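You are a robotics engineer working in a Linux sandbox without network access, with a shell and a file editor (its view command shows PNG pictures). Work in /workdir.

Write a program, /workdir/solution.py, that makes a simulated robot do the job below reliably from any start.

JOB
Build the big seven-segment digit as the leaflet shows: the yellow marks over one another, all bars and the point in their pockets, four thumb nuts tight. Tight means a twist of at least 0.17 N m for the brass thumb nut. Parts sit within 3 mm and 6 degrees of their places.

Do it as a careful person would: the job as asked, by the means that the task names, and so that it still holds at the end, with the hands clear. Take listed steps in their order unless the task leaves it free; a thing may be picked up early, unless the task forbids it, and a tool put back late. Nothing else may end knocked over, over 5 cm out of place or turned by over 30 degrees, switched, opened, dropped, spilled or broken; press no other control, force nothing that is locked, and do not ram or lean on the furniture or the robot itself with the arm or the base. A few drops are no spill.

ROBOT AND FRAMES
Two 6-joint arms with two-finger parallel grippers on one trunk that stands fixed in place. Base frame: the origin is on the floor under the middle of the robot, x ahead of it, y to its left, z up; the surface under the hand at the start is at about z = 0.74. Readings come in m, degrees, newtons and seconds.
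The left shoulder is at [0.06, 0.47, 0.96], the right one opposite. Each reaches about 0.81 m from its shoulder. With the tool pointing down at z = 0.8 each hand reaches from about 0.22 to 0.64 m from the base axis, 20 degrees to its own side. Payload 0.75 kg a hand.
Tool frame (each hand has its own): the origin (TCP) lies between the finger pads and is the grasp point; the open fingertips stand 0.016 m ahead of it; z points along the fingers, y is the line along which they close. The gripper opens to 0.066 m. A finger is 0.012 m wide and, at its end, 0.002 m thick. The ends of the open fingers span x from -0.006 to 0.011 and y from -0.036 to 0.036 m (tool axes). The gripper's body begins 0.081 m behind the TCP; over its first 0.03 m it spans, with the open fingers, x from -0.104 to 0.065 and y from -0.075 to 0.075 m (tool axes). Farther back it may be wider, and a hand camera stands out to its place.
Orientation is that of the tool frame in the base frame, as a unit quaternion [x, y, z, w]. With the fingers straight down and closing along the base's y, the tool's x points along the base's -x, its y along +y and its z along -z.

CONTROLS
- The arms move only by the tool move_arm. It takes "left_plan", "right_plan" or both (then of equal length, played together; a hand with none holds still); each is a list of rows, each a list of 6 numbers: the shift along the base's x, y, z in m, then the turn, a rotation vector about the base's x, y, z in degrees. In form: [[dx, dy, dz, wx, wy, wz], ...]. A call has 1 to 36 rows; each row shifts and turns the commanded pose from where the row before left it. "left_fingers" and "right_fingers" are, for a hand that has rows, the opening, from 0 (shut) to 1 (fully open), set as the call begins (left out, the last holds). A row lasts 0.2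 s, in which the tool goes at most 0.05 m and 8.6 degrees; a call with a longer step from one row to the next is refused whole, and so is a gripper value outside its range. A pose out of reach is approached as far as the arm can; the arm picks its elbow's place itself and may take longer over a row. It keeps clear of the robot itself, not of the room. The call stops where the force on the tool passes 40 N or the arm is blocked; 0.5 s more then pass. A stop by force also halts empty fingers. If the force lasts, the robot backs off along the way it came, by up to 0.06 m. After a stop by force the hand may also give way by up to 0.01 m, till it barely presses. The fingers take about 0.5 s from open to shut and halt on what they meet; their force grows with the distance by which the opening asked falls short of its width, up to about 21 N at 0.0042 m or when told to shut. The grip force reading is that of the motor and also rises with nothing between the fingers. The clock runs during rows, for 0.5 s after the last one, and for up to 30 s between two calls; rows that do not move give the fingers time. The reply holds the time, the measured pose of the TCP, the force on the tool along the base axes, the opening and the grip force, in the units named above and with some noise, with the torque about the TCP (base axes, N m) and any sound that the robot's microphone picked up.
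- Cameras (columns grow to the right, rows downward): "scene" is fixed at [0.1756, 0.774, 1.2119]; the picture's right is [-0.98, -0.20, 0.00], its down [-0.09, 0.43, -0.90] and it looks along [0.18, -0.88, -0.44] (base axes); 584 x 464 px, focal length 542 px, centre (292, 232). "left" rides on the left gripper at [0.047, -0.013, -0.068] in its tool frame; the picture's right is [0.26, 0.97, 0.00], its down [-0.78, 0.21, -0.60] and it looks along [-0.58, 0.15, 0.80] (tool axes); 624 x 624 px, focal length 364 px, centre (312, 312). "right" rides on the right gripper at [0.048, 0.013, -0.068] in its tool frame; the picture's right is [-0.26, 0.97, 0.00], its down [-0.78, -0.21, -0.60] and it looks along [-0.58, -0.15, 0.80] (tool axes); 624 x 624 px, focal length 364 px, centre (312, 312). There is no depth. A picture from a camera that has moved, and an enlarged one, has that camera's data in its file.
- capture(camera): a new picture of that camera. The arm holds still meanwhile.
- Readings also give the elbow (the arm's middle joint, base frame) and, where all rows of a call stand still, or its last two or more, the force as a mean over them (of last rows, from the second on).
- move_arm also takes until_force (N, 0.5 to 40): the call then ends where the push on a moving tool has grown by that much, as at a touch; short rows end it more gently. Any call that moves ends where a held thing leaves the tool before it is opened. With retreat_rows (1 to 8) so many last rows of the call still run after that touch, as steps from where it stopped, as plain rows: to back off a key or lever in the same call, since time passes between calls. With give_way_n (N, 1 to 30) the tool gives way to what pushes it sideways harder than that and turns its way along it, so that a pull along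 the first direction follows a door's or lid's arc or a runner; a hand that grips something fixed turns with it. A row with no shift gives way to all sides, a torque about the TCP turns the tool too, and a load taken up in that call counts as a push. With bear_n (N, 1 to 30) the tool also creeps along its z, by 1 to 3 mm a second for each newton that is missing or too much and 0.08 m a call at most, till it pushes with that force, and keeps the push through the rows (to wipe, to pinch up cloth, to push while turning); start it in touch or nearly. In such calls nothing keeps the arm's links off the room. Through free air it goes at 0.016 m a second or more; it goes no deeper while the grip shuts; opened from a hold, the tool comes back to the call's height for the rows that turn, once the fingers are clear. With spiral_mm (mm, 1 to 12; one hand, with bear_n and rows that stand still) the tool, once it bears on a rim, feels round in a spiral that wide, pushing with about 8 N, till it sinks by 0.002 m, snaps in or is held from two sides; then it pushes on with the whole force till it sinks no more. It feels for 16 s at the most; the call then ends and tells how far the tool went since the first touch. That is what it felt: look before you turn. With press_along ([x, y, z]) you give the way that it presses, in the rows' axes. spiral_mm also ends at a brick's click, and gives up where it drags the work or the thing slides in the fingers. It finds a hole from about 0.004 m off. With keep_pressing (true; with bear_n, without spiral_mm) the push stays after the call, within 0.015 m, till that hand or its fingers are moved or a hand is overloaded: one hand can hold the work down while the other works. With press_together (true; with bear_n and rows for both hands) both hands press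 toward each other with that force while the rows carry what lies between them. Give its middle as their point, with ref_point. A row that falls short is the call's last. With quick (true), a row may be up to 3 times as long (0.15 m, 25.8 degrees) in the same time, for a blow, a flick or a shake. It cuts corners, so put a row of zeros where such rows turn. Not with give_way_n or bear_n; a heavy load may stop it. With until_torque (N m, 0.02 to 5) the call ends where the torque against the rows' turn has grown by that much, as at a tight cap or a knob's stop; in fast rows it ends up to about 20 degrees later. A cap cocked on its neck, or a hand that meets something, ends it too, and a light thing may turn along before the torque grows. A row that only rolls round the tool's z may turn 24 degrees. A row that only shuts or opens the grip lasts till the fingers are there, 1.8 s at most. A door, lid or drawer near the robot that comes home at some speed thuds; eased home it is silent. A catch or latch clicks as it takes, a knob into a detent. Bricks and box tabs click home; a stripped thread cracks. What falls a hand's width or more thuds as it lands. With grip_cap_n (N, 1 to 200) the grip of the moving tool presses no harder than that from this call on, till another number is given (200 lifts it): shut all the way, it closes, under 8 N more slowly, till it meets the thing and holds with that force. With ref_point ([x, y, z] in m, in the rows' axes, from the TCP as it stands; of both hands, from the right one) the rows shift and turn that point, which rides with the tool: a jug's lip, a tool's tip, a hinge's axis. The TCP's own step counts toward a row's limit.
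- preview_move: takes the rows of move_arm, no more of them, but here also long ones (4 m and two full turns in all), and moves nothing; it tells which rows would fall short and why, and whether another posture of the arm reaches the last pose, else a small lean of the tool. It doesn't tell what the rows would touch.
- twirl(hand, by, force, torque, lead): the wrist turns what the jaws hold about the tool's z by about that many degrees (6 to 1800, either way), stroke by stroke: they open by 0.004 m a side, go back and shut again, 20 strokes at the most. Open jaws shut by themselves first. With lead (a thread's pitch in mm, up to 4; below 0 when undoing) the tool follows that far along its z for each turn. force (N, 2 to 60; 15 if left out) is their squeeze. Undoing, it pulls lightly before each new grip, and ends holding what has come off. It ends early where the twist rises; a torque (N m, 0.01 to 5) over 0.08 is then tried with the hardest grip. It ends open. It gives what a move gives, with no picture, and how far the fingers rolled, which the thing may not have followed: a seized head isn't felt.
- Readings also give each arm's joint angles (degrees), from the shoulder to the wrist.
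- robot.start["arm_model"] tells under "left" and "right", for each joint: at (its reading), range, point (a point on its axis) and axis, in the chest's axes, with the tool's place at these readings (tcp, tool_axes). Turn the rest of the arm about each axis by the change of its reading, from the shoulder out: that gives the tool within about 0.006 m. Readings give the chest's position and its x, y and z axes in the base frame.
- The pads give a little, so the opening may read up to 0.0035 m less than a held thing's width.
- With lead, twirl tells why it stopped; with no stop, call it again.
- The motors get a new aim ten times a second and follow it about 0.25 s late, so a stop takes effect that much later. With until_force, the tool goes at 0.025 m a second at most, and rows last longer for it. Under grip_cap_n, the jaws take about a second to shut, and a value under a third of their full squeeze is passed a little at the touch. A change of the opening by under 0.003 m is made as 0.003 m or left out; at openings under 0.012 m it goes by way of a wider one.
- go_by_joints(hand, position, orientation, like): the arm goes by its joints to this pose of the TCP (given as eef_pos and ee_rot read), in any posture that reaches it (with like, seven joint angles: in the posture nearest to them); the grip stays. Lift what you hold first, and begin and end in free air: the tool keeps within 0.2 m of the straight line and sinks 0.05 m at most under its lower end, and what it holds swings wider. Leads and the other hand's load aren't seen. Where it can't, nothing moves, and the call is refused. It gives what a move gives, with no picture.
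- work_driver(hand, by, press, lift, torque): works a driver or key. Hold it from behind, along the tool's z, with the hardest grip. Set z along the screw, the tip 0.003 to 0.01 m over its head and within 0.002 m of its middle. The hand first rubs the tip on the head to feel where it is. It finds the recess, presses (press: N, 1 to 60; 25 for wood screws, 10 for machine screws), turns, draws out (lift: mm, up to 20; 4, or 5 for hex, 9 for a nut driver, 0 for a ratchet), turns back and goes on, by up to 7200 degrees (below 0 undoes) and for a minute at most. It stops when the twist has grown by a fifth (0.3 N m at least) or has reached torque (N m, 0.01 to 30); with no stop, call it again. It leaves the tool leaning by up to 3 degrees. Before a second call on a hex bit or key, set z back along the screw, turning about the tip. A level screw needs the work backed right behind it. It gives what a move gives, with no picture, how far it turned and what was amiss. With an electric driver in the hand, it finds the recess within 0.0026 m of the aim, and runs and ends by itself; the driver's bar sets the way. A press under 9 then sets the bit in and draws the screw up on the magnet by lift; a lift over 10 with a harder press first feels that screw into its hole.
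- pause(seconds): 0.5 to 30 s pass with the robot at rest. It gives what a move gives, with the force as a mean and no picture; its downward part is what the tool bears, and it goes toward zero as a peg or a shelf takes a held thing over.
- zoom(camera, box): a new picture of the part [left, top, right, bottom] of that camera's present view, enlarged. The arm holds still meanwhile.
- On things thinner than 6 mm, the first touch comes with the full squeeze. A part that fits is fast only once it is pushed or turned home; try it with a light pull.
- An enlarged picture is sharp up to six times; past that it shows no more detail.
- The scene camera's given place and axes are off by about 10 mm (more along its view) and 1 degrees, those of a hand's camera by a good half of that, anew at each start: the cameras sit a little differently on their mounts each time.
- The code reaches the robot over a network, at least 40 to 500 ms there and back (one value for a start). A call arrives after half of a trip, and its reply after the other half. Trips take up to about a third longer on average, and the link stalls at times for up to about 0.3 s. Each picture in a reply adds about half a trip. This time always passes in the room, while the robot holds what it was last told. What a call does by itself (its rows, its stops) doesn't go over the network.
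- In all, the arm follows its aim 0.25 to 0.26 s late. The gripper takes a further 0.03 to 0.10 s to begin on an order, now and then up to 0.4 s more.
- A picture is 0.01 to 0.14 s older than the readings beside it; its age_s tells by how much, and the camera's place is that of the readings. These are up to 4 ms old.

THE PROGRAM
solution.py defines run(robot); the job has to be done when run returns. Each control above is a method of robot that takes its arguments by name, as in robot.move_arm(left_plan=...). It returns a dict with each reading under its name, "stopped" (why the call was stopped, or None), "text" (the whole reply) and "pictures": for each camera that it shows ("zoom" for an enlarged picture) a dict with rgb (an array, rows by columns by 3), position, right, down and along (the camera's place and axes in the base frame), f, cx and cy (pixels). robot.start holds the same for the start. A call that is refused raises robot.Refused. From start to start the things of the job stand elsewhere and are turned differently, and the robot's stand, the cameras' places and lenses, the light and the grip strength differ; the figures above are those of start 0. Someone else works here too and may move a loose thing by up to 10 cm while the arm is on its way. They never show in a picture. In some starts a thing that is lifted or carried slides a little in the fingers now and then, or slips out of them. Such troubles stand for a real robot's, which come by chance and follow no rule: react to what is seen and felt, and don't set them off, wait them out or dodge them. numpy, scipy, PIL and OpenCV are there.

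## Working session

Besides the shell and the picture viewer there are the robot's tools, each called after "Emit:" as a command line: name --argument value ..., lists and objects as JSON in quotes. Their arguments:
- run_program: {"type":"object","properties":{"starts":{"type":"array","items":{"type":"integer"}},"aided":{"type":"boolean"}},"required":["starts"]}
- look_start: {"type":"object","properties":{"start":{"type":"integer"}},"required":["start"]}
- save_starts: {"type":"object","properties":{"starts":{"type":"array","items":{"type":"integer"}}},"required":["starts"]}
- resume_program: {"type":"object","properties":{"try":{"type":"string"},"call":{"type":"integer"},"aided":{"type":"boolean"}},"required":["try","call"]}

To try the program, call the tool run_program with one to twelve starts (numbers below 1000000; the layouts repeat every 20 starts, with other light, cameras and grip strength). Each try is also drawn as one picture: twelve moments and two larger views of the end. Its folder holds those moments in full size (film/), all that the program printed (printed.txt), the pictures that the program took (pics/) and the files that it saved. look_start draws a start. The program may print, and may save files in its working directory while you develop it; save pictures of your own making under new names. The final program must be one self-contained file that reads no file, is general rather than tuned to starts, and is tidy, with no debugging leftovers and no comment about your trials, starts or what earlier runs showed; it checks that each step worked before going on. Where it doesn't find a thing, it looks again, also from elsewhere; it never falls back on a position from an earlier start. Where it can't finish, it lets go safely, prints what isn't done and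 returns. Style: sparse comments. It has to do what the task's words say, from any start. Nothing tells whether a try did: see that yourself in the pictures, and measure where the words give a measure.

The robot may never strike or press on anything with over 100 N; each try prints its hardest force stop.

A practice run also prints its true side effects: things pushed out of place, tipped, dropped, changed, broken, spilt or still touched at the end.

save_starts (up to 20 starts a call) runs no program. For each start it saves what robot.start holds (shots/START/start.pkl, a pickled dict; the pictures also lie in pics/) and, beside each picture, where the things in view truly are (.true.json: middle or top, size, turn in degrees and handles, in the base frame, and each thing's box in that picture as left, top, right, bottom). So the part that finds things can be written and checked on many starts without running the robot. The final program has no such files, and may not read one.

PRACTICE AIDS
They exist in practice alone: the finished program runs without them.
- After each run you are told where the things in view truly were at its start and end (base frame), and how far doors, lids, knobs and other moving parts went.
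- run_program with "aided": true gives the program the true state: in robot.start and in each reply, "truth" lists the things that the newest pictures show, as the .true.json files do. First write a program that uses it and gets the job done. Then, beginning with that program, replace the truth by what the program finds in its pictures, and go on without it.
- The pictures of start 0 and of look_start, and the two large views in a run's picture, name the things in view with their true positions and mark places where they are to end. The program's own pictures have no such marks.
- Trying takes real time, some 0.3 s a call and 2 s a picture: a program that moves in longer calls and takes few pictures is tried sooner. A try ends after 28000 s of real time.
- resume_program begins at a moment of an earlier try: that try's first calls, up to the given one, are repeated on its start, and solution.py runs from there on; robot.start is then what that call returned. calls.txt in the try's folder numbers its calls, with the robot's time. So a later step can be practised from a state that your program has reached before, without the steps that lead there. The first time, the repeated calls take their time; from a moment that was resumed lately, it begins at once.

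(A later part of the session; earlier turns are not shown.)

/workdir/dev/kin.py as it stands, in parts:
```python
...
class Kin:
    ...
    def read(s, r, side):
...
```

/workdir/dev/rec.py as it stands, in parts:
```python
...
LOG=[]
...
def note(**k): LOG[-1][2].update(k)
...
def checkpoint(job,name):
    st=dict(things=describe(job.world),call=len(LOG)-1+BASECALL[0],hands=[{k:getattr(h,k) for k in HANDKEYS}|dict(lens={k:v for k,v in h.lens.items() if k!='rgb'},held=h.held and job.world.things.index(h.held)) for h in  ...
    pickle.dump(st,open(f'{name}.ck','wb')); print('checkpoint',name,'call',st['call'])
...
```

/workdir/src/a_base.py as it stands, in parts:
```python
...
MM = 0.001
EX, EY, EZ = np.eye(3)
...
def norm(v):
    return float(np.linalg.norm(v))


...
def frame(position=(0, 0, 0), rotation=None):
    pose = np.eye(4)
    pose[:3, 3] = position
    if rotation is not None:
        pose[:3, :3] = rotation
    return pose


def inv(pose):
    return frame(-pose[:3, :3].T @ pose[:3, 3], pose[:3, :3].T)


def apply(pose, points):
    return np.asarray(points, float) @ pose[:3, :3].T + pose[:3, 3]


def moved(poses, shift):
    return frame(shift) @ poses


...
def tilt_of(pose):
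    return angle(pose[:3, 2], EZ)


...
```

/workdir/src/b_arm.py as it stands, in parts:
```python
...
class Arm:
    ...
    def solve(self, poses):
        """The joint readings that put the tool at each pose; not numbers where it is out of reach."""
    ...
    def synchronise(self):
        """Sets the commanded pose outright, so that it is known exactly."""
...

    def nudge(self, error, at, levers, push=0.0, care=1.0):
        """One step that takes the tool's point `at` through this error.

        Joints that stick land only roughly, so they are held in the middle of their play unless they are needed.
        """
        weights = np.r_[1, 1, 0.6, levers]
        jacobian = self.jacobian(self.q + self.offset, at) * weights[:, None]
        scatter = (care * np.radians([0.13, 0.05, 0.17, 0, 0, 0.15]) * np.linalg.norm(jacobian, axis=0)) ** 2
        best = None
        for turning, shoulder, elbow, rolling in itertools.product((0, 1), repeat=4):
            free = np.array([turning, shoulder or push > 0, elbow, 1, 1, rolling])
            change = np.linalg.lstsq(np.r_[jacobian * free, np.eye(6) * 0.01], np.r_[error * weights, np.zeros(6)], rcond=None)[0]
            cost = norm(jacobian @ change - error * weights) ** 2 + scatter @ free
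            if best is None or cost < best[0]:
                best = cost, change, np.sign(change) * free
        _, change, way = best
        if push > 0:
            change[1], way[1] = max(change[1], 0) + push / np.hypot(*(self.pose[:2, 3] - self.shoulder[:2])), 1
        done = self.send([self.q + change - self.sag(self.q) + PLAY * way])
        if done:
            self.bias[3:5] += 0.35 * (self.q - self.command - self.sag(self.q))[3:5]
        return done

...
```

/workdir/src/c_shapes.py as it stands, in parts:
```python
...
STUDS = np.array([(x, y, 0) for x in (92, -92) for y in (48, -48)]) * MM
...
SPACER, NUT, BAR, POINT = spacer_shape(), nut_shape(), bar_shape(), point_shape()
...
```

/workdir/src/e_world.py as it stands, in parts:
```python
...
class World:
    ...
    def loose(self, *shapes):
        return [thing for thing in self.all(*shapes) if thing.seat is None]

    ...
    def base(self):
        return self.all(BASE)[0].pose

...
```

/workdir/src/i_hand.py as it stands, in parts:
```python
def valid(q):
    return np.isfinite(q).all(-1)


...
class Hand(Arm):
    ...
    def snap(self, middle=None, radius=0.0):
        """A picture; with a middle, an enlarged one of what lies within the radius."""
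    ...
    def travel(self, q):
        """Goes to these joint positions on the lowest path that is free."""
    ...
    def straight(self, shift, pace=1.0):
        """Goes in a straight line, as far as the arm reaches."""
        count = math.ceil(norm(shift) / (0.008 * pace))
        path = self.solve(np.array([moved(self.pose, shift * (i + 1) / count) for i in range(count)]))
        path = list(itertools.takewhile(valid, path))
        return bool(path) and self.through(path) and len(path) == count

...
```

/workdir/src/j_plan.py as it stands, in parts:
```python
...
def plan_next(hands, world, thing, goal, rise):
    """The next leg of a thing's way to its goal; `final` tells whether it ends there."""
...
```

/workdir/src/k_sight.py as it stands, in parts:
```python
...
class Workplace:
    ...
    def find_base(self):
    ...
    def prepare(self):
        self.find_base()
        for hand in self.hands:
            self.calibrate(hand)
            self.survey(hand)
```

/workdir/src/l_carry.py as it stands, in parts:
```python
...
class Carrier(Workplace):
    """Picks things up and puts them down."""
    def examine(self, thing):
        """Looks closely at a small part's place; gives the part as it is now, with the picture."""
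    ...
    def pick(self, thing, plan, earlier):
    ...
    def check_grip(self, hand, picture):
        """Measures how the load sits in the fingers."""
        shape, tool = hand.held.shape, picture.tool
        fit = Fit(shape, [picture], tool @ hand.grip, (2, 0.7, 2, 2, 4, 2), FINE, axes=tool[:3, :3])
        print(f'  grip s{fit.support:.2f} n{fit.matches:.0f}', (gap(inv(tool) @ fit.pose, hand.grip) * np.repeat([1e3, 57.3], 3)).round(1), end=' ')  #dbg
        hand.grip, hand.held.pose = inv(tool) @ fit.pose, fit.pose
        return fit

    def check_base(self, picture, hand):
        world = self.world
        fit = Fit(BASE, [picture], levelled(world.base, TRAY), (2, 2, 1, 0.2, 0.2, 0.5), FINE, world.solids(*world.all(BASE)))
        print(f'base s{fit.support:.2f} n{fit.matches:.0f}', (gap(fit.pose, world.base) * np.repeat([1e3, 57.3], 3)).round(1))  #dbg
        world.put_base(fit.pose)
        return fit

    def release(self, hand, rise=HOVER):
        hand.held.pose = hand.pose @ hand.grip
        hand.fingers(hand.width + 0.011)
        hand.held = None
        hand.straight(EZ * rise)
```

```bash
cd /workdir && cat src/i_hand.py src/j_plan.py
```

```text
def valid(q):
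    return np.isfinite(q).all(-1)


@functools.lru_cache(None)
def orientations(yaws, pitches, rolls=(0,)):
    return np.array([frame(rotation=pointing(*angles)) for angles in itertools.product(yaws, pitches, rolls)])


class Hand(Arm):
    """An arm with its camera and its load, moving among the things of the world."""

    def __init__(self, robot, side, world):
        super().__init__(robot, side)
        self.world, self.lens = world, robot.start['pictures'][side]
        self.held, self.grip, self.parked = None, None, False

    def placed(self, data, q=None, width=None):
        """The picture with its camera at the place that the calibration gives."""
        q = self.refined(self.q, camera_pose(data) @ inv(self.nominal_mount), 2e-4) if q is None else q
        tool, width = self.pose_at(q), self.width if width is None else width
        picture = Picture(data, tool @ self.mount, [moved_planes(tool, planes) for planes in finger_solids(round(width, 4))])
        picture.q, picture.data, picture.tool, picture.width = q, data, tool, width
        return picture

    def snap(self, middle=None, radius=0.0):
        """A picture; with a middle, an enlarged one of what lies within the radius."""
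        whole = self.placed(self.lens, self.q)
        half = 1e3 if middle is None else max(52, radius * whole.focal / max(whole.local(middle)[2], 0.01))
        if half > 0.4 * whole.size.min():
            data = self.robot.capture(camera=self.side)['pictures'][self.side]
        else:
            pixel = np.clip(whole.project(middle), half, whole.size - half)
            data = self.robot.zoom(camera=self.side, box=np.r_[pixel - half, pixel + half].round().astype(int).tolist())['pictures']['zoom']
        note(side=self.side, q=self.q, width=self.width, things=describe(self.world), held=self.held and (self.held.shape.name, self.grip))  #dbg
        return self.placed(data)

    def outline(self):
        load = []
        if self.held:
            (x0, y0, z0), (x1, y1, z1) = self.held.shape.corners.min(0) / MM, self.held.shape.corners.max(0) / MM
            load = [apply(self.grip, block(x0, x1, y0, y1, z0, z1))]
        return Outline(self.width, load)

    def travel(self, q):
        """Goes to these joint positions on the lowest path that is free."""
        room = self.world.gauge(self.outline(), self.held) if self.world.things else lambda pose: 1
        needed = min(0.018, room(self.pose) - 2 * MM, room(self.pose_at(q)) - 2 * MM)
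        detours = [[end - np.radians(lift) * np.eye(6)[1] for end in (self.q, q)] for lift in (0, 4, 8, 13, 20)]
        tucked = [np.r_[end[0], np.radians([-8, 98]), end[3:]] for end in (self.q, q)]
        best = None
        for stops in detours + [[detours[2][0], *tucked, detours[2][1]]]:
            path = [self.q, *stops, q]
            least = min(room(self.pose_at(between)) for a, b in itertools.pairwise(path)
                        for between in np.linspace(a, b, 2 + int(np.abs(b - a) @ (40, 40, 30, 15, 15, 9))))
            if best is None or least > best[0]:
                best = least, [b for a, b in itertools.pairwise(path) if norm(b - a) > 1e-6]
            if least > needed:
                break
        if best[0] < min(needed, 0.004):
            raise Trouble('no free path for the ' + self.side + ' hand')
        self.parked = False
        if best[1] and not self.through(best[1], 0.75 if self.held else 1):
            raise Trouble('the ' + self.side + ' arm was stopped on its way')

    def park(self):
        if not self.parked:
            self.travel(self.solve(frame((0.25, 0.45 * self.sign, 1.0), pointing(0))))
            self.parked = True
        if not self.synced:
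            self.synchronise()

    def straight(self, shift, pace=1.0):
        """Goes in a straight line, as far as the arm reaches."""
        count = math.ceil(norm(shift) / (0.008 * pace))
        path = self.solve(np.array([moved(self.pose, shift * (i + 1) / count) for i in range(count)]))
        path = list(itertools.takewhile(valid, path))
        return bool(path) and self.through(path) and len(path) == count

    def viewpoints(self, target, distance, turned):
        """Joint positions from which the camera sees the target past the fingers, and how obliquely."""
        sight = unit([-0.29, 0.075 * self.sign, 0.95])
        poses = moved(turned @ frame(-self.mount[:3, 3] - distance * sight), target)
        q, oblique = self.solve(poses), np.degrees(np.arccos(-turned[:, 2, :3] @ sight))
        keep = valid(q) & (q[:, 2] > 0.55) & (np.abs(q[:, 5]) < 2.7) & (oblique < 44)
        return q[keep], oblique[keep]

    def look(self, target, distance, radius=None, unlike=None):
        """A picture of the target from above, or None; with `unlike`, from another side than that eye's."""
        q, oblique = self.viewpoints(target, distance, orientations(range(-180, 180, 15), range(-40, 41, 10), (-15, 0, 15)))
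        cost = np.abs(q - self.q) @ (1, 1, 1, 0.6, 0.6, 0.3) + (oblique / 20) ** 2
        if unlike is not None:
            cost += [8 * ramp(angle((self.pose_at(one) @ self.mount)[:3, 3] - target, unlike - target), 35, 10) for one in q]
        room = self.world.gauge(self.outline(), self.held)
        for one in q[np.argsort(cost)[:60]]:
            if room(self.pose_at(one)) > 0.015:
                self.travel(one)
                return self.snap() if radius is None else self.snap(target, radius)
        return None

    def error(self, goal, at):
        return gap(goal @ frame(at), self.pose @ frame(at))

    def sink(self, goal, at, height, tolerance, levers=(0.05, 0.05, 0.02)):
        """Lowers the tool's point `at` along the goal's vertical, to this height over it; False if it is held up."""
        push = 0.0
        for step in range(60):
            error = self.error(goal, at)
            above, aside = -error[2] - height, norm(error[:2]) + levers[2] * abs(error[5]) / 2
            note(err=error.copy(), lag=push)  #dbg
            if above < 0.8 * MM and (aside < tolerance or above < -2 * MM or step > 30):
                return True
            feed = np.clip(0.5 * above, 1.5 * MM, 15 * MM) * (above > 0.8 * MM and aside < tolerance + 0.2 * above + step * 3e-5)
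            if push > 6 * MM or not self.nudge(np.r_[error[:2], -feed, error[3:]], at, levers, push * (feed > 0), 1 if above < 0.012 else 0.4):
                return False
            if feed:
                push = max(0.0, push + 0.5 * np.clip(feed + error[2] - self.error(goal, at)[2], -3 * MM, 2 * MM))
        return False


HOVER = 0.05
AROUND = range(0, 360, 30)
# Per shape: the point between the pads, the headings along which they close, the width, and a surcharge.
GRIPS = {
    SPACER: [((0, 0, 10), AROUND, 15, 0)],
    NUT: [((0, 0, 9.5), AROUND, 24.1, 0)],
    POINT: [((0, 0, 16.5), AROUND, 14, 0)],
    BAR: [((0, 0, 16.5), (90, 270), 14, 0), ((9, 0, 16.5), (90, 270), 14, 1), ((-9, 0, 16.5), (90, 270), 14, 1),
          ((0, 0, 16), (0, 180), 52, 5)],
    BOARD: [((CHIP_X, 0, 9), (0, 180), 14, 0), ((CHIP_X, 0, 9), (90, 270), 26, 5)],
    REFLECTOR: [((0, 0, 5.5), (0, 180), 22, 0)],
}


@functools.lru_cache(None)
def grasps(shape):
    """All tool poses on a shape, in its frame, with their widths and surcharges."""
    rows = [(frame(np.array(point) * MM, pointing(heading - 90, pitch)) @ frame(EZ * 2.5 * MM - FINGERTIP), width * MM, extra)
            for point, headings, width, extra in GRIPS[shape] for heading in headings for pitch in np.arange(-180, 180, 7.5)]
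    return tuple(np.array(column) for column in zip(*rows))


def strain(hand, poses, rise=HOVER):
    """How awkward these tool poses are for a hand; infinite where it cannot come down to them."""
    cost = np.full(poses.shape[:-2], np.inf)
    steep = poses[..., 2, 2] < -0.59
    q, above = hand.solve(poses[steep]), hand.solve(moved(poses[steep], EZ * rise))
    edge = np.degrees(np.minimum(np.minimum(q, above) - LOWEST, HIGHEST - np.maximum(q, above)))
    tilt = np.degrees(np.arccos(np.clip(-poses[steep][:, 2, 2], -1, 1)))
    total = (tilt / 32) ** 2 + (np.clip(1 - edge / (10, 10, 26, 20, 12, 15), 0, 1) ** 2).sum(1) * 3
    cost[steep] = np.where(edge.min(1) > 3, total, np.inf)
    return cost


class Plan:
    def __init__(self, cost, hand, grasp, width, goal):
        self.cost, self.hand, self.grasp, self.width, self.goal = cost, hand, grasp, width, goal


def plan_carry(hands, world, thing, goals, surcharges, rise):
    """The easiest way for one hand to take a thing to one of the goals without touching anything else, or None."""
    poses, widths, extras = grasps(thing.shape)
    options = []
    for number, hand in enumerate(hands):
        pick = strain(hand, thing.pose @ poses) + extras
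        usable = np.flatnonzero(np.isfinite(pick))
        total = pick[usable] + strain(hand, goals[:, None] @ poses[usable], rise) + surcharges[:, None]
        goal, grasp = np.nonzero(np.isfinite(total))
        options.append(np.c_[total[goal, grasp], np.full(len(goal), number), usable[grasp], goal])
    options = np.concatenate(options)
    gauges, known, best = {}, {}, None

    def crowding(pose, width, *but):
        key = (pose.round(4) + 0.0).tobytes(), width, but
        if key not in known:
            if key[1:] not in gauges:
                gauges[key[1:]] = world.gauge(Outline(min(width + 0.011, FULL_OPENING)), *but)
            room = gauges[key[1:]](moved(pose, EZ * 2.5 * MM))
            known[key] = ramp(room, 5 * MM, 2.5 * MM) if room > 2.5 * MM else np.inf
        return known[key]

    for cost, *indices in options[np.argsort(options[:, 0])[:30000]]:
        if (best and cost >= best.cost) or len(known) > 900:
            break
        number, grasp, goal = map(int, indices)
        cost += crowding(thing.pose @ poses[grasp], widths[grasp])
        cost += crowding(goals[goal] @ poses[grasp], widths[grasp], thing) if np.isfinite(cost) else 0
        if cost < (best.cost if best else np.inf):
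            best = Plan(cost, hands[number], poses[grasp], widths[grasp], goals[goal])
    return best


def effort(hands, shape, starts, goals, rise):
    """For each start, the least strain of carrying a shape on to a goal."""
    poses, _, extras = grasps(shape)
    least = np.full(len(starts), np.inf)
    for hand in hands:
        place = strain(hand, goals[:, None] @ poses, rise).min(0) + extras
        usable = np.isfinite(place)
        if usable.any():
            least = np.minimum(least, (strain(hand, starts[:, None] @ poses[usable]) + place[usable]).min(1))
    return least


def turned(pose, yaws):
    return np.array([pose @ frame(rotation=turn(EZ, yaw)) for yaw in yaws])


def variants(shape, pose):
    """The poses in which a shape looks the same as in this one."""
    if shape in PLATES:
        return pose[None]
    poses = turned(pose, (0, 180) if shape is BAR else range(0, 360, 15))
    return np.r_[poses, poses @ frame(EZ * shape.height, turn(EY, 180))] if shape is SPACER else poses


def resting_places(world, thing):
    """Free places where a thing can be set down to be gripped anew."""
    if thing.shape in PLATES:
        side = 1 if thing.shape is BOARD else -1
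        return turned(world.base @ frame((0, 0.155 * side, 0.008 * (side > 0))), (0, 180))
    spots = [(x, y) for x in (-105, -40, 0, 40, 105) for y in (0, *range(95, 360, 40), *range(-95, -300, -40))]
    spots = apply(world.base, raised(np.array(spots), 0))
    spots[:, 2] = world.floor(spots)
    others = np.concatenate([apply(other.pose, other.shape.cloud) for other in world.things if other is not thing])
    on_plate = world.all(BASE)[0].shape.top + 0.002 if len(world.loose(BOARD)) else 0.002
    free = [spot for spot in spots if spot[2] < TRAY + on_plate
            and np.linalg.norm((others[others[:, 2] > spot[2] + 0.003] - spot)[:, :2], axis=1).min() > thing.shape.radius + 0.014]
    free.sort(key=lambda spot: norm(spot - thing.middle) + 1.3 * norm(spot - world.base[:3, 3]))
    rotations = [np.eye(3)] if tilt_of(thing.pose) < 120 or thing.shape in (SPACER, NUT) else [turn(EX, 90)]
    return np.array([resting(thing.shape, turn(EZ, yaw) @ rotation, spot, spot[2])
                     for spot in free[:24] for rotation in rotations for yaw in AROUND]).reshape(-1, 4, 4)


def plan_next(hands, world, thing, goal, rise):
    """The next leg of a thing's way to its goal; `final` tells whether it ends there."""
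    goals = variants(thing.shape, goal)
    direct = plan_carry(hands, world, thing, goals, np.zeros(len(goals)), rise)
    relay, places = None, resting_places(world, thing) if not direct or direct.cost > 3.5 else []
    if len(places):
        onward = np.minimum(effort(hands, thing.shape, places, goals, rise), 30 if tilt_of(thing.pose) > 120 else np.inf)
        relay = plan_carry(hands, world, thing, places, 2.5 + onward, HOVER)
    plan = min(filter(None, (direct, relay)), key=lambda plan: plan.cost, default=None)
    if plan is None:
        raise Trouble('no hand can bring the ' + thing.shape.name + ' to its place')
    plan.final = plan is direct
    return plan
```

```bash
cd /workdir && cat src/k_sight.py src/l_carry.py dev/rec.py dev/mk.sh dev/mkr.sh dev/x10.py dev/x11.py dev/lib.py
```

```text
GROUPS = ((SPACER,), (NUT,), (BAR, POINT))
LOOKOUTS = [(-0.08, 0.32), (0.08, 0.32), (0, 0.41)]


def levelled(pose, z):
    return frame(np.r_[pose[:2, 3], z], turn(EZ, yaw_of(pose)))


class Workplace:
    """Both hands and what they know of the work."""

    def __init__(self, robot):
        self.robot, self.world = robot, World()
        self.hands = [Hand(robot, side, self.world) for side in ('left', 'right')]

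    def use(self, hand):
        for other in self.hands:
            if other is not hand:
                other.park()
        return hand

    def nearest_hands(self, point):
        return sorted(self.hands, key=lambda hand: norm(hand.shoulder - point))

    def first_views(self):
        for hand in self.hands:
            yield hand.placed(hand.lens)
        for x, y in itertools.product((0.42, 0.3, 0.52), (0, 0.12, -0.12, 0.25, -0.25)):
            hand = self.use(self.nearest_hands(np.array([x, y + MM, TRAY]))[0])
            q, oblique = hand.viewpoints(np.array([x, y, TRAY]), 0.37, orientations(range(-60, 61, 20), range(-20, 11, 10)))
            if len(q):
                hand.travel(q[np.argmax(oblique)])
                yield hand.snap()

    def find_base(self):
        for picture in self.first_views():
            fit = plates_in(picture, (BASE,), (-0.036, -0.012, 0.012, 0.036, 0.06)).get(BASE)
            if fit:
                self.world.things.append(Thing(BASE, levelled(fit.pose, TRAY)))
                self.world.things[0].seat = np.eye(4)
                return
        raise Trouble('the base is nowhere to be seen')

    def varied_views(self, hand):
        """Joint positions that show the plates, each as unlike those before as can be."""
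        room, turned = self.world.gauge(hand.outline()), orientations(range(-180, 180, 30), (-30, 0, 30), (-25, 0, 25))
        targets = apply(self.world.base, [(0, 0, 0.01), (0, 0.12 * hand.sign, 0.01)])
        views = np.array([q for target in targets for q in hand.viewpoints(target, 0.25, turned)[0]
                          if hand.pose_at(q)[2, 3] > 0.885 and room(hand.pose_at(q)) > 0.028])
        scaled = views * (1, 2, 1.5, 1.5, 1.5, 0.6)
        chosen = [np.argmin(np.abs(views[:, 3:] - (0, 1.2, 0)).sum(1))]
        while len(chosen) < 16:
            chosen.append(np.argmax(np.min([np.linalg.norm(scaled - scaled[k], axis=1) for k in chosen], axis=0)))
        return views[chosen]

    def calibrate(self, hand):
        """Learns how the arm and its camera differ from their readings, from pictures of the plates."""
        views, pictures, sightings = self.varied_views(self.use(hand)), [], []
        second = hand is not self.hands[0]
        plates = {thing.shape: thing.pose for thing in self.world.all(*PLATES) if second}
        for batch in (views[:8], views[8:12], views[12:]):
            for q in sorted(batch, key=lambda q: q[5]):
                hand.travel(q)
                pictures.append(hand.snap())
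                for shape, fit in plates_in(pictures[-1], PLATES).items():
                    sightings.append(Sighting(pictures[-1], fit))
                    plates.setdefault(shape, fit.pose)
            if BASE not in plates or len({id(sighting.q) for sighting in sightings}) < 6:
                continue
            misfit = calibrate(hand, sightings, plates, second, False)
            for reaches in (COARSE[1:], FINE):
                views_now = [hand.placed(picture.data, picture.q, picture.width) for picture in pictures]
                fits = [(picture, Fit(shape, [picture], pose, (5, 5, 5, 1.5, 1.5, 1.5), reaches))
                        for picture in views_now for shape, pose in plates.items()]
                refined = [Sighting(picture, fit) for picture, fit in fits if fit.support > 0.6 and fit.matches > 70]
                misfit = calibrate(hand, refined, plates, second, True) if len(refined) > 7 else [99]
            print('calibration', hand.side, len(misfit), np.median(misfit).round(1), np.max(misfit).round(1))  #dbg
            if np.median(misfit) < 3:
                self.world.things = [Thing(shape, pose) for shape, pose in plates.items()] + self.world.loose(SPACER, NUT, BAR, POINT)
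                self.world.all(BASE)[0].seat = np.eye(4)
                return
        raise Trouble('the ' + hand.side + ' camera could not be calibrated')

    def observe(self, picture, groups=GROUPS):
        """Brings the list of loose small parts up to date with a picture."""
        world = self.world
        carried = [hand.held for hand in self.hands]
        for shapes in groups:
            found = [Thing(fit.shape, fit.pose) for fit in parts_in(world, picture, shapes)]
            for old in world.loose(*shapes):
                replaced = any(norm(new.middle - old.middle) < 0.012 for new in found)
                if old not in carried and (replaced or in_view(picture, old, 1.6, world.solids(old))):
                    world.things.remove(old)
            world.things += found

    def look(self, target, distance, radius=None, hands=None, unlike=None):
        for hand in hands or self.nearest_hands(target):
            picture = self.use(hand).look(target, distance, radius, unlike)
            if picture:
                return picture
        return None

    def survey(self, hand):
        for x, y in LOOKOUTS:
            picture = self.look(apply(self.world.base, (x, y * hand.sign, 0)), 0.29, hands=[hand])
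            if picture:
                self.observe(picture)

    def prepare(self):
        self.find_base()
        for hand in self.hands:
            self.calibrate(hand)
            self.survey(hand)


STUD_TIP = 0.068


class Carrier(Workplace):
    """Picks things up and puts them down."""

    def examine(self, thing):
        """Looks closely at a small part's place; gives the part as it is now, with the picture."""
        picture = self.look(thing.middle, 0.15, 0.06)
        if picture:
            self.observe(picture, [shapes for shapes in GROUPS if thing.shape in shapes])
        if thing in self.world.things:
            self.world.things.remove(thing)
        near = [other for other in self.world.loose(thing.shape) if norm(other.middle - thing.middle) < 0.015]
        if not near:
            raise Trouble('the ' + thing.shape.name + ' is not where it was')
        return near[0], picture

    def pick(self, thing, plan, earlier):
        hand, shape = self.use(plan.hand), thing.shape
        if hand.width < FULL_OPENING - 0.004:
            hand.fingers(FULL_OPENING)
        hand.travel(hand.solve(moved(thing.pose @ plan.grasp, EZ * HOVER)))
        picture = hand.snap(thing.middle, shape.radius + 0.015)
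        others = self.world.solids(thing)
        fit = Fit(shape, [picture], thing.pose, (2, 2, 1, 1, 1, 2), FINE, others)
        print(f'pick {shape.name} {hand.side} s{fit.support:.2f}', (gap(fit.pose, thing.pose) * np.repeat([1e3, 57.3], 3)).round(1), end=' ')  #dbg
        if fit.support < 0.5 or norm(gap(fit.pose, thing.pose)[:3]) > 0.005:
            raise Trouble('the ' + shape.name + ' has moved')
        thing.pose = Fit(shape, [picture, earlier], thing.pose, (2, 2, 1.5, 0.5, 0.5, 2), FINE[1:], others).pose
        hand.fingers(plan.width + 0.012)
        goal = thing.pose @ plan.grasp
        hand.sink(goal, FINGERTIP, 0.0, 1.2 * MM)
        print('err', (hand.error(goal, FINGERTIP) * np.repeat([1e3, 57.3], 3)).round(1), end=' ')  #dbg
        hand.fingers(0)
        print(f'w{hand.width * 1e3:.1f}')  #dbg
        if abs(hand.width + MM - plan.width) > 0.003:
            hand.fingers(plan.width + 0.012)
            hand.straight(EZ * HOVER)
            raise Trouble('the ' + shape.name + ' was missed')
        grip, pinched = inv(hand.pose) @ thing.pose, apply(plan.grasp, FINGERTIP)
        rotation = aligning(grip[:3, :3] @ plan.grasp[:3, 1], EY) @ grip[:3, :3]
        hand.held, hand.grip = thing, frame(apply(grip, pinched) * (1, 0, 1) - rotation @ pinched, rotation)
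        hand.straight(EZ * HOVER)

    def check_grip(self, hand, picture):
        """Measures how the load sits in the fingers."""
        shape, tool = hand.held.shape, picture.tool
        fit = Fit(shape, [picture], tool @ hand.grip, (2, 0.7, 2, 2, 4, 2), FINE, axes=tool[:3, :3])
        print(f'  grip s{fit.support:.2f} n{fit.matches:.0f}', (gap(inv(tool) @ fit.pose, hand.grip) * np.repeat([1e3, 57.3], 3)).round(1), end=' ')  #dbg
        hand.grip, hand.held.pose = inv(tool) @ fit.pose, fit.pose
        return fit

    def check_base(self, picture, hand):
        world = self.world
        fit = Fit(BASE, [picture], levelled(world.base, TRAY), (2, 2, 1, 0.2, 0.2, 0.5), FINE, world.solids(*world.all(BASE)))
        print(f'base s{fit.support:.2f} n{fit.matches:.0f}', (gap(fit.pose, world.base) * np.repeat([1e3, 57.3], 3)).round(1))  #dbg
        world.put_base(fit.pose)
        return fit

    def release(self, hand, rise=HOVER):
        hand.held.pose = hand.pose @ hand.grip
        hand.fingers(hand.width + 0.011)
        hand.held = None
        hand.straight(EZ * rise)


import pickle, time, os
LOG=[]
class Rec:
    def __init__(s,robot):
        s.r=robot; s.start=robot.start; s.Refused=robot.Refused
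        s.add('start',{},robot.start)
    def add(s,name,kw,r):
        d={k:v for k,v in r.items() if k!='pictures'}
        d['pictures']={c:{a:b for a,b in p.items() if a!='rgb'} for c,p in r['pictures'].items()}
        LOG.append((name,kw,d))
    def __getattr__(s,name):
        def f(**kw):
            r=getattr(s.r,name)(**kw); s.add(name,kw,r); return r
        return f
    def save(s):
        pickle.dump(LOG,open('log.pkl','wb'))
def note(**k): LOG[-1][2].update(k)
np.set_printoptions(suppress=True,linewidth=200,precision=2)
def describe(world): return [(t.shape.name,t.pose.copy(),None if t.seat is None else t.seat.copy()) for t in world.things]
SHAPES={s.name:s for s in (BASE,BOARD,REFLECTOR,SPACER,NUT,BAR,POINT)}
def restore(world,things):
    world.things=[]
    for n,p,s in things:
        t=Thing(SHAPES[n],p); t.seat=s; world.things.append(t)
HANDKEYS='offset mount nominal_mount shift q command bias synced width parked grip'.split()
def checkpoint(job,name):
    st=dict(things=describe(job.world),call=len(LOG)-1+BASECALL[0],hands=[{k:getattr(h,k) for k in HANDKEYS}|dict(lens={k:v for k,v in h.lens.items() if k!='rgb'},held=h.held and job.world.things.index(h.held)) for h in job.hands])
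    pickle.dump(st,open(f'{name}.ck','wb')); print('checkpoint',name,'call',st['call'])
BASECALL=[0]
def resumed(cls,robot,file):
    st=pickle.load(open(file,'rb')); BASECALL[0]=st['call']
    class R: pass
    old=robot.start; s=dict(old); s['pictures']={sd:h['lens']|dict(rgb=np.zeros((624,624,3),'u1')) for sd,h in zip(('left','right'),st['hands'])}
    s.setdefault('chest position',[0,0,.96])
    for sd in ('left','right'):
        for k,v in (('_joint angles',[0,0,0,90,0,90,0]),('_eef_pos',[.3,0,1]),('_ee_rot',[0,1,0,0]),('_gripper_width',.066),('_force',[0,0,0]),('_torque',[0,0,0])): s.setdefault(sd+k,v)
    robot.start=s; job=cls(robot); restore(job.world,st['things'])
    for h,d in zip(job.hands,st['hands']):
        for k in HANDKEYS: setattr(h,k,d.get(k,getattr(h,k)))
        h.held=None if d['held'] is None else job.world.things[d['held']]
    pickle.dump(st,open('resumed.ck','wb'))
    return job
#!/bin/bash
cat $(ls src/*.py | grep -v z_run) dev/rec.py "$@" > solution.py
cat >> solution.py <<'F'
def run(robot):
    robot=Rec(robot)
    try: main(robot)
    finally: robot.save()
F
python3 -c "compile(open('solution.py').read(),'s','exec')"
#!/bin/bash
# mkr.sh experiment checkpoint-file
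echo "CK='/workdir/runs/$2'" > /tmp/ck.py; cd /workdir; dev/mk.sh /tmp/ck.py $1
python3 -c "import pickle;print('call',pickle.load(open('/workdir/runs/$2','rb'))['call'])"
def main(robot):
    job=resumed(Carrier,robot,CK); W=job.world
    for t in W.loose(SPACER):
        if apply(inv(W.base),t.middle)[1]<.22: W.things.remove(t)
    for stud in (2,0,3):
        t=W.loose(SPACER)[0]
        t,pic=job.examine(t)
        seat=frame(STUDS[stud]+EZ*.012)
        plan=plan_next(job.hands,W,t,W.base@seat,.09); h=plan.hand
        print('plan',plan.final,round(plan.cost,1),round(180-tilt_of(plan.goal@plan.grasp)))
        job.pick(t,plan,pic)
        seat=inv(W.base)@plan.goal
        h.travel(h.solve(moved(W.base@seat@inv(h.grip),EZ*.086)))
        p=h.snap(); note(tag='hover'); job.check_grip(h,p); job.check_base(p,h)
        goal=W.base@seat@inv(h.grip); at=apply(inv(goal),apply(W.base@seat,SPACER.middle)-EZ*.01)
        ok=h.sink(goal,at,.059,.5*MM); print('  entry',ok,h.error(goal,at)*np.repeat([1e3,57.3],3),len(LOG))
        h.snap(apply(h.pose,at),.03); note(tag='entry')
        ok=h.sink(goal,at,.048,1*MM); print('  in',ok,h.error(goal,at)*np.repeat([1e3,57.3],3),len(LOG))
        if not ok: h.snap(apply(h.pose,at),.03); h.straight(EZ*.03); break
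        for k in range(4):
            h.nudge(np.zeros(6),at,-EZ*.012); print('   ',h.error(goal,at)*np.repeat([1e3,57.3],3),h.force,h.stopped)
        job.release(h,.075); t.seat=seat; t.pose=W.base@seat
        h.snap(); note(tag='after')
    checkpoint(job,'spacers')
def main(robot):
    job=resumed(Carrier,robot,CK); at=np.array([0,0,.024])
    for h in job.hands: h.park()
    for h in job.hands:
        job.use(h); s=h.sign
        for n,(p,yaw,pitch) in enumerate((((.30,.33,.89),0,0),((.38,.02,.90),100,0),((.52,-.01,.90),-45,-35),((.48,.0,.90),100,30),((.47,.15,.89),-90,15))):
            T=frame((p[0],p[1]*s,p[2]),pointing(yaw*s,pitch)); q=h.solve(moved(T,EZ*.04))
            if not valid(q): continue
            h.travel(q); note(case=(s,n))
            h.sink(T,at,.003,.7*MM); note(mark=1)
            h.sink(T,at,-.008,1*MM)
            h.straight(EZ*.04)
import glob,pickle,json,sys,time,os
for _f in sorted(glob.glob('/workdir/src/*.py')): exec(compile(open(_f).read(),_f,'exec'))
exec(open('/workdir/dev/rec.py').read())
LOG.append(('',{},{}))
from PIL import Image
from tile import tile
np.set_printoptions(suppress=True,linewidth=220,precision=2)
class FakeRobot:
    def __init__(s,start):
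        s.start=start
        for p in start['pictures'].values(): p.setdefault('rgb',np.zeros((624,624,3),'u1'))
def loadrun(name):
    """log entries with rgb attached (lazy path)"""
    d=f'/workdir/runs/{name}'; L=pickle.load(open(d+'/log.pkl','rb'))
    F=[f for f in sorted(glob.glob(d+'/pics/*.png'),key=lambda f:int(os.path.basename(f).split('_')[0])) if not os.path.basename(f).startswith('000_')]
    P=[r for n,k,r in L[1:] if r['pictures']]
    for f,r in zip(F[::-1],P[::-1]): r["file"]=f
    return L,P
def data(r):
    d=dict(list(r['pictures'].values())[0]); d['rgb']=np.array(Image.open(r['file']).convert('RGB')); return d
def overlay(pic,items,gain=1.2,fingers=None,im=None):
    im=np.clip(pic.rgb*gain,0,255).astype('u1') if im is None else im
    for shape,pose,*col in items:
        c,o=visible_edges(shape,pose,pic)
        for u in pic.project(apply(pose,shape.points[c])): cv2.circle(im,(int(u[0]*16),int(u[1]*16)),14,col[0] if col else (255,0,255),-1,cv2.LINE_AA,4)
    return im
def picof(a,r):
    d=data(r); q=a.refined(r['q'],camera_pose(d)@inv(a.nominal_mount),2e-4)
    return a.placed(d,q,r['width'])
def calib_run(name,verbose=True):
    L,P=loadrun(name); rb=FakeRobot(L[0][2]); A={s:Hand(rb,s,World()) for s in ('left','right')}; plates={}; out=[]
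    for side,a in A.items():
        pics=[picof(a,r) for r in P if r.get('tag')=='cal' and r['side']==side]
        S=[]
        for p in pics:
            for sh,f in plates_in(p,(BASE,BOARD,REFLECTOR)).items(): S.append(Sighting(p,f)); plates.setdefault(sh,f.pose)
        m=calibrate(a,S,plates,side=='right',False); n0=len(S)
        for reaches in (COARSE[1:],FINE):
            pics=[a.placed(p.data,p.q,.066) for p in pics]; S=[]; F=[]
            for p in pics:
                for sh,g in plates.items():
                    f=Fit(sh,[p],g,(5,5,5,1.5,1.5,1.5),reaches)
                    if f.support>.6 and f.matches>70: S.append(Sighting(p,f)); F.append((p,f))
            m2=calibrate(a,S,plates,side=='right',True)
        out+=[(a.placed(p.data,p.q,.066),f.shape) for p,f in F]
        if verbose: print(name[9:],side[0],n0,len(S),'mis',np.median(m).round(1),m.max().round(1),'|',np.median(m2).round(1),m2.max().round(1),'off',np.degrees(a.offset),'cam',gap(a.mount,a.nominal_mount)*np.repeat([1000,57.3],3),'sh',a.shift*1000)
    if verbose: print('    ',*[(sh.name[:4],(p[:3,3]*1000).round(1).tolist(),np.degrees(rotvec(p)).round(2).tolist()) for sh,p in plates.items()])
    return A,plates,P,out
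RUNS=[os.path.basename(f) for f in sorted(glob.glob('/workdir/runs/012*'))]

def cal_cached(name):
    f=f'/workdir/runs/{name}/cal.pkl'
    if not os.path.exists(f):
        A,plates,P,out=calib_run(name); pickle.dump(({s:(a.offset,a.mount,a.shift) for s,a in A.items()},{s.name:p for s,p in plates.items()}),open(f,'wb'))
    c,pl=pickle.load(open(f,'rb')); L,P=loadrun(name); rb=FakeRobot(L[0][2]); A={s:Hand(rb,s,World()) for s in c}
    for s in c: A[s].offset,A[s].mount,A[s].shift=c[s]
    return A,{s:pl[s.name] for s in (BASE,BOARD,REFLECTOR)},P,L
def drawhull(im,pic,pts,col=(0,255,255)):
    l=pic.local(pts); H=ConvexHull(pts); E=[]
    for a,b in itertools.combinations(range(len(pts)),2):
        for t in np.linspace(0,1,12): E.append(pts[a]+(pts[b]-pts[a])*t)
    E=np.array(E); E=E[pic.local(E)[:,2]>.004]; u=np.clip(pic.project(E),-3000,3000)
    cv2.polylines(im,[(cv2.convexHull(u.astype('f4'))*16).astype('i4')],True,col,1,cv2.LINE_AA,4)
KIND={'white spacer':SPACER,'brass thumb nut':NUT,'red segment bar':BAR,'red decimal point':POINT}
BASES={0:(.385,-.08),2:(.385,-.08),1:(.385,.02),13:(.385,.02),8:(.385,-.03),5:(.435,-.13),7:(.435,-.03),9:(.435,-.03),16:(.435,-.03),11:(.435,.02),18:(.435,.02),3:(.485,-.03),4:(.485,-.03),6:(.485,-.03),14:(.485,-.03),17:(.485,-.03),12:(.485,-.08),15:(.485,-.08),19:(.485,-.08),10:(.535,-.08)}
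def truth_parts(L,name,base):
    b=BASES[int(name.split('start')[1])%20]; M=base@inv(frame((*b,.749))); out=[]
    for n,k,r in L:
        for t in r.get('truth',[]):
            if t['name'] in KIND:
                p=apply(M,t['centre'])
                if not any(norm(p-o[1])<.004 for o in out): out.append((KIND[t['name']],p,t['tilt'],t['yaw']))
    return out
def world_of(plates):
    W=World(); W.things=[Thing(s,p) for s,p in plates.items()]; W.all(BASE)[0].seat=np.eye(4); return W
def ckload(name,ck='prepared'):
    L,P=loadrun(name); rb=FakeRobot(L[0][2]); job=resumed(Workplace,rb,f'/workdir/runs/{name}/{ck}.ck')
    return job,L,P
def picj(job,r):
    h=job.hands[r['side']=='right']; h.q=r['q']; return h.placed(data(r),None,r['width'])
def errs(L,a,b):
    for i in range(a,min(b,len(L))):
        n,k,r=L[i]; sd='left' if 'left_plan' in k else 'right'
        print(i,n[:4],(r['err']*np.repeat([1e3,57.3],3)).round(1) if 'err' in r else '',round(r.get('lag',0)*1e3,1),r.get(sd+'_force',''),r.get('stopped') or '')
def heldov(job,r,gain=1.3):
    p=picj(job,r); it=[(SHAPES[n],T) for n,T,s in r['things'] if not r['held'] or n!=r['held'][0] or s is not None]
    if r['held']: it.append((SHAPES[r['held'][0]],p.tool@r['held'][1],(0,255,255)))
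    return overlay(p,it,gain)
```

View /workdir/start0/pics/000_scene.png

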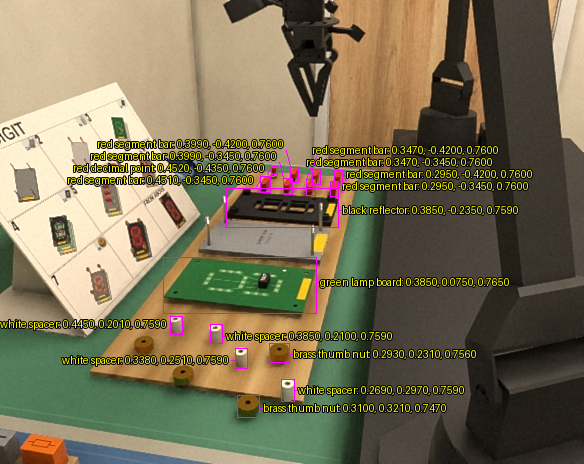

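```bash
cd /workdir && ls runs; ls runs/015* runs/014* | head -40; cat dev/m16.py; cat dev/v15.py; cat dev/p2.py
```

```text
002_start1
003_start0
004_start0
005_start0
005_start1
005_start9
006_start0
007_start0
007_start29
007_start41
008_start0
009_start0
010_start0
010_start29
011_start29
012_start110
012_start135
012_start21
012_start42
012_start63
012_start84
013_start0
013_start10
013_start11
013_start2
013_start3
013_start7
014_start0
015_start0
016_start0
runs/014_start0:
calls.txt
film
film.png
log.pkl
pics
printed.txt
resumed.ck
solution.py

runs/015_start0:
calls.txt
film
film.png
log.pkl
pics
printed.txt
resumed.ck
solution.py
spacers.ck
from lib import *
L,P=loadrun(sys.argv[1]); near=[]
for n,k,r in L:
    if n=='go_by_joints': print(r['text'][:100].replace('\n',' '))
    if 'case' in r: print('\n',r['case'],'tilt/xy/z:',end='')
    if 'err' in r:
        e=r['err']*np.repeat([1e3,57.3],3); print(f" {-e[2]:.0f}:{norm(e[:2]):.1f}"+(f"[{norm(e[3:5]):.1f}°]" if 'mark' in r or 'case' in r else ''),end='')
        if -e[2]<4: near.append(norm(e[:2]))
print('\n',np.percentile(near,[50,80,95,100]))
from lib import *
job,L,P=ckload(sys.argv[1],'resumed')
errs(L,int(sys.argv[2]),int(sys.argv[3]))
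tile([heldov(job,P[int(i)]) for i in sys.argv[4:]],'../view/a.jpg',4,450)
from lib import *
def show(t,goal,rise):
    t0=time.time()
    try: p=plan_next(H,W,t,goal,rise)
    except Trouble as e: return 'FAIL'
    return f"{p.hand.side[0]}{'' if p.final else '>'}{p.cost:.1f}/{180-tilt_of(t.pose@p.grasp):.0f},{180-tilt_of(p.goal@p.grasp):.0f}"+(f'[{time.time()-t0:.0f}s]' if time.time()-t0>1.5 else '')
for n in RUNS:
    A,plates,P,L=cal_cached(n); W=World(); restore(W,pickle.load(open(f'../runs/{n}/world.pkl','rb'))); H=list(A.values())
    print(n,W.base[:2,3])
    for t in W.all(SPACER)[:4]: print('  sp',round(tilt_of(t.pose)),[show(t,W.base@frame(s+EZ*.012),.09) for s in STUDS])
    for sh,z in ((BOARD,.032),(REFLECTOR,.0344)):
        t=W.all(sh)[0]; print('  ',sh.name,show(t,W.base@frame(EZ*z),.06),end=''); t.seat=frame(EZ*z); t.pose=W.base@t.seat
    B=W.all(BAR); print('  bars',[show(B[i%len(B)],W.base@frame((x*MM,y*MM,.0344),turn(EZ,90*(i<3))),.05) for i,(x,y) in enumerate(CROSS_BARS+UPRIGHT_BARS)])
    for t in W.all(NUT)[:2]: print('  nut',round(tilt_of(t.pose)),[show(t,W.base@frame(s+EZ*.066),.04) for s in STUDS])
```

```bash
cd /workdir && python3 - <<'E'
import re
s=open('src/b_arm.py').read()
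s=s.replace("def nudge(self, error, at, levers, push=0.0, care=1.0):","def nudge(self, error, at, levers, push=0.0, care=1.0, touching=False):")
s=s.replace("        if done:\n            self.bias","        if done and not touching:\n            self.bias")
open('src/b_arm.py','w').write(s)
s=open('src/i_hand.py').read()
i=s.index("    def sink(")
s=s[:i]+'''    def height(self, goal, at):
        return -self.error(goal, at)[2]

    def sink(self, goal, at, height, tolerance, levers=LEVERS, touching=False):
        """Lowers the tool's point `at` along the goal's vertical, to this height over it; False if it is held up."""
        push = 0.0
        for step in range(60):
            error = self.error(goal, at)
            above, aside = -error[2] - height, norm(error[:2]) + levers[2] * abs(error[5]) / 2
            note(err=error.copy(), lag=push, phase='sink')  #dbg
            if above < 0.8 * MM and (aside < tolerance or above < -2 * MM or step > 30):
                return True
            feed = np.clip(0.5 * above, 1.5 * MM, 15 * MM) * (above > 0.8 * MM and aside < tolerance + 0.2 * above + step * 3e-5)
            wanted = np.r_[error[:2], -feed, error[3:]]
            if push > 5 * MM or not self.nudge(wanted, at, levers, push * (feed > 0), 1 if above < 0.012 else 0.4, touching):
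                return False
            if feed:
                push = max(0.0, push + 0.5 * np.clip(feed + error[2] - self.error(goal, at)[2], -3 * MM, 2 * MM))
        return False

    def feel(self, goal, at, height, levers):
        """Presses the load lightly on the rim that it has met and stirs, until it sinks to this height."""
        for step in range(22):
            error = self.error(goal, at)
            note(err=error.copy(), lag=0, phase='feel')  #dbg
            if -error[2] < height + 0.8 * MM:
                return True
            radius, heading = (1.0 + 0.12 * step) * MM, 1.25 * step
            aim = error[:2] + radius * np.array([math.cos(heading), math.sin(heading)])
            twist = error[5] + 0.4 * radius / max(levers[2], 0.03) * math.sin(0.5 * heading)
            if not self.nudge(np.r_[1.4 * aim, -1.5 * MM, error[3:5], twist], at, levers, 2.5 * MM, 1, True):
                break
        return False

    def insert(self, goal, at, entry, depth, levers=LEVERS):
        """Brings the load into its hole, which it meets at the height `entry` over the goal, and down to the goal."""
        self.sink(goal, at, entry + 2 * MM, 0.7 * MM, levers)
        if not (self.sink(goal, at, entry - depth, 3 * MM, levers, True) or self.feel(goal, at, entry - depth, levers)):
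            return False
        found = moved(goal, -self.error(goal, at)[:3] * (1, 1, 0))
        return self.sink(found, at, 0.0, 5 * MM, levers, True) or self.height(goal, at) < 3 * MM
'''
s=s.replace("\n\ndef valid(q):","\n\nLEVERS = (0.05, 0.05, 0.02)\n\n\ndef valid(q):")
open('src/i_hand.py','w').write(s)
s=open('src/k_sight.py').read()
s=s.replace("""    def prepare(self):
        self.find_base()""","""    def prepare(self):
        for hand in self.hands:
            hand.synchronise()
        self.find_base()""")
open('src/k_sight.py','w').write(s)
E
cat > dev/x12.py <<'E'
def main(robot):
    job=Carrier(robot); job.prepare(); W=job.world; checkpoint(job,'prepared')
    for t in W.loose(SPACER):
        if apply(inv(W.base),t.middle)[1]<.22 and len(W.loose(SPACER))>4: W.things.remove(t)
    for stud in (2,0,3,1):
      for leg in range(3):
        try:
            seat=frame(STUDS[stud]+EZ*.012)
            t=min(W.loose(SPACER),key=lambda t:tilt_of(t.pose)/900+norm(t.middle-apply(W.base,STUDS[stud])))
            t,pic=job.examine(t)
            plan=plan_next(job.hands,W,t,W.base@seat,.09); h=plan.hand
            print('plan',stud,plan.final,round(plan.cost,1),round(180-tilt_of(plan.goal@plan.grasp)),end=' ')
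            job.pick(t,plan,pic)
            seat=inv(W.base)@plan.goal
            h.travel(h.solve(moved(W.base@seat@inv(h.grip),EZ*(.08 if plan.final else .04))))
            p=h.snap(); note(tag='hover'); job.check_grip(h,p)
            if plan.final: job.check_base(p,h)
            goal=W.base@seat@inv(h.grip); at=apply(h.grip,SPACER.middle)-goal[2,:3]*.01; n=len(LOG)
            if not plan.final:
                ok=h.sink(goal,at,-.001,2*MM); print(' down',ok,h.error(goal,at)*np.repeat([1e3,57.3],3)); job.release(h); continue
            ok=h.insert(goal,at,.056,.005); print('  in',ok,(h.error(goal,at)*np.repeat([1e3,57.3],3)).round(1),n,len(LOG))
            if not ok: h.snap(); h.straight(EZ*.03); return
            job.release(h,.075); t.seat=seat; t.pose=W.base@seat
            break
        except Trouble as e: print('TROUBLE',e)
    h.snap(); checkpoint(job,'spacers')
E
dev/mk.sh dev/x12.py
```

```text
(no output)
```

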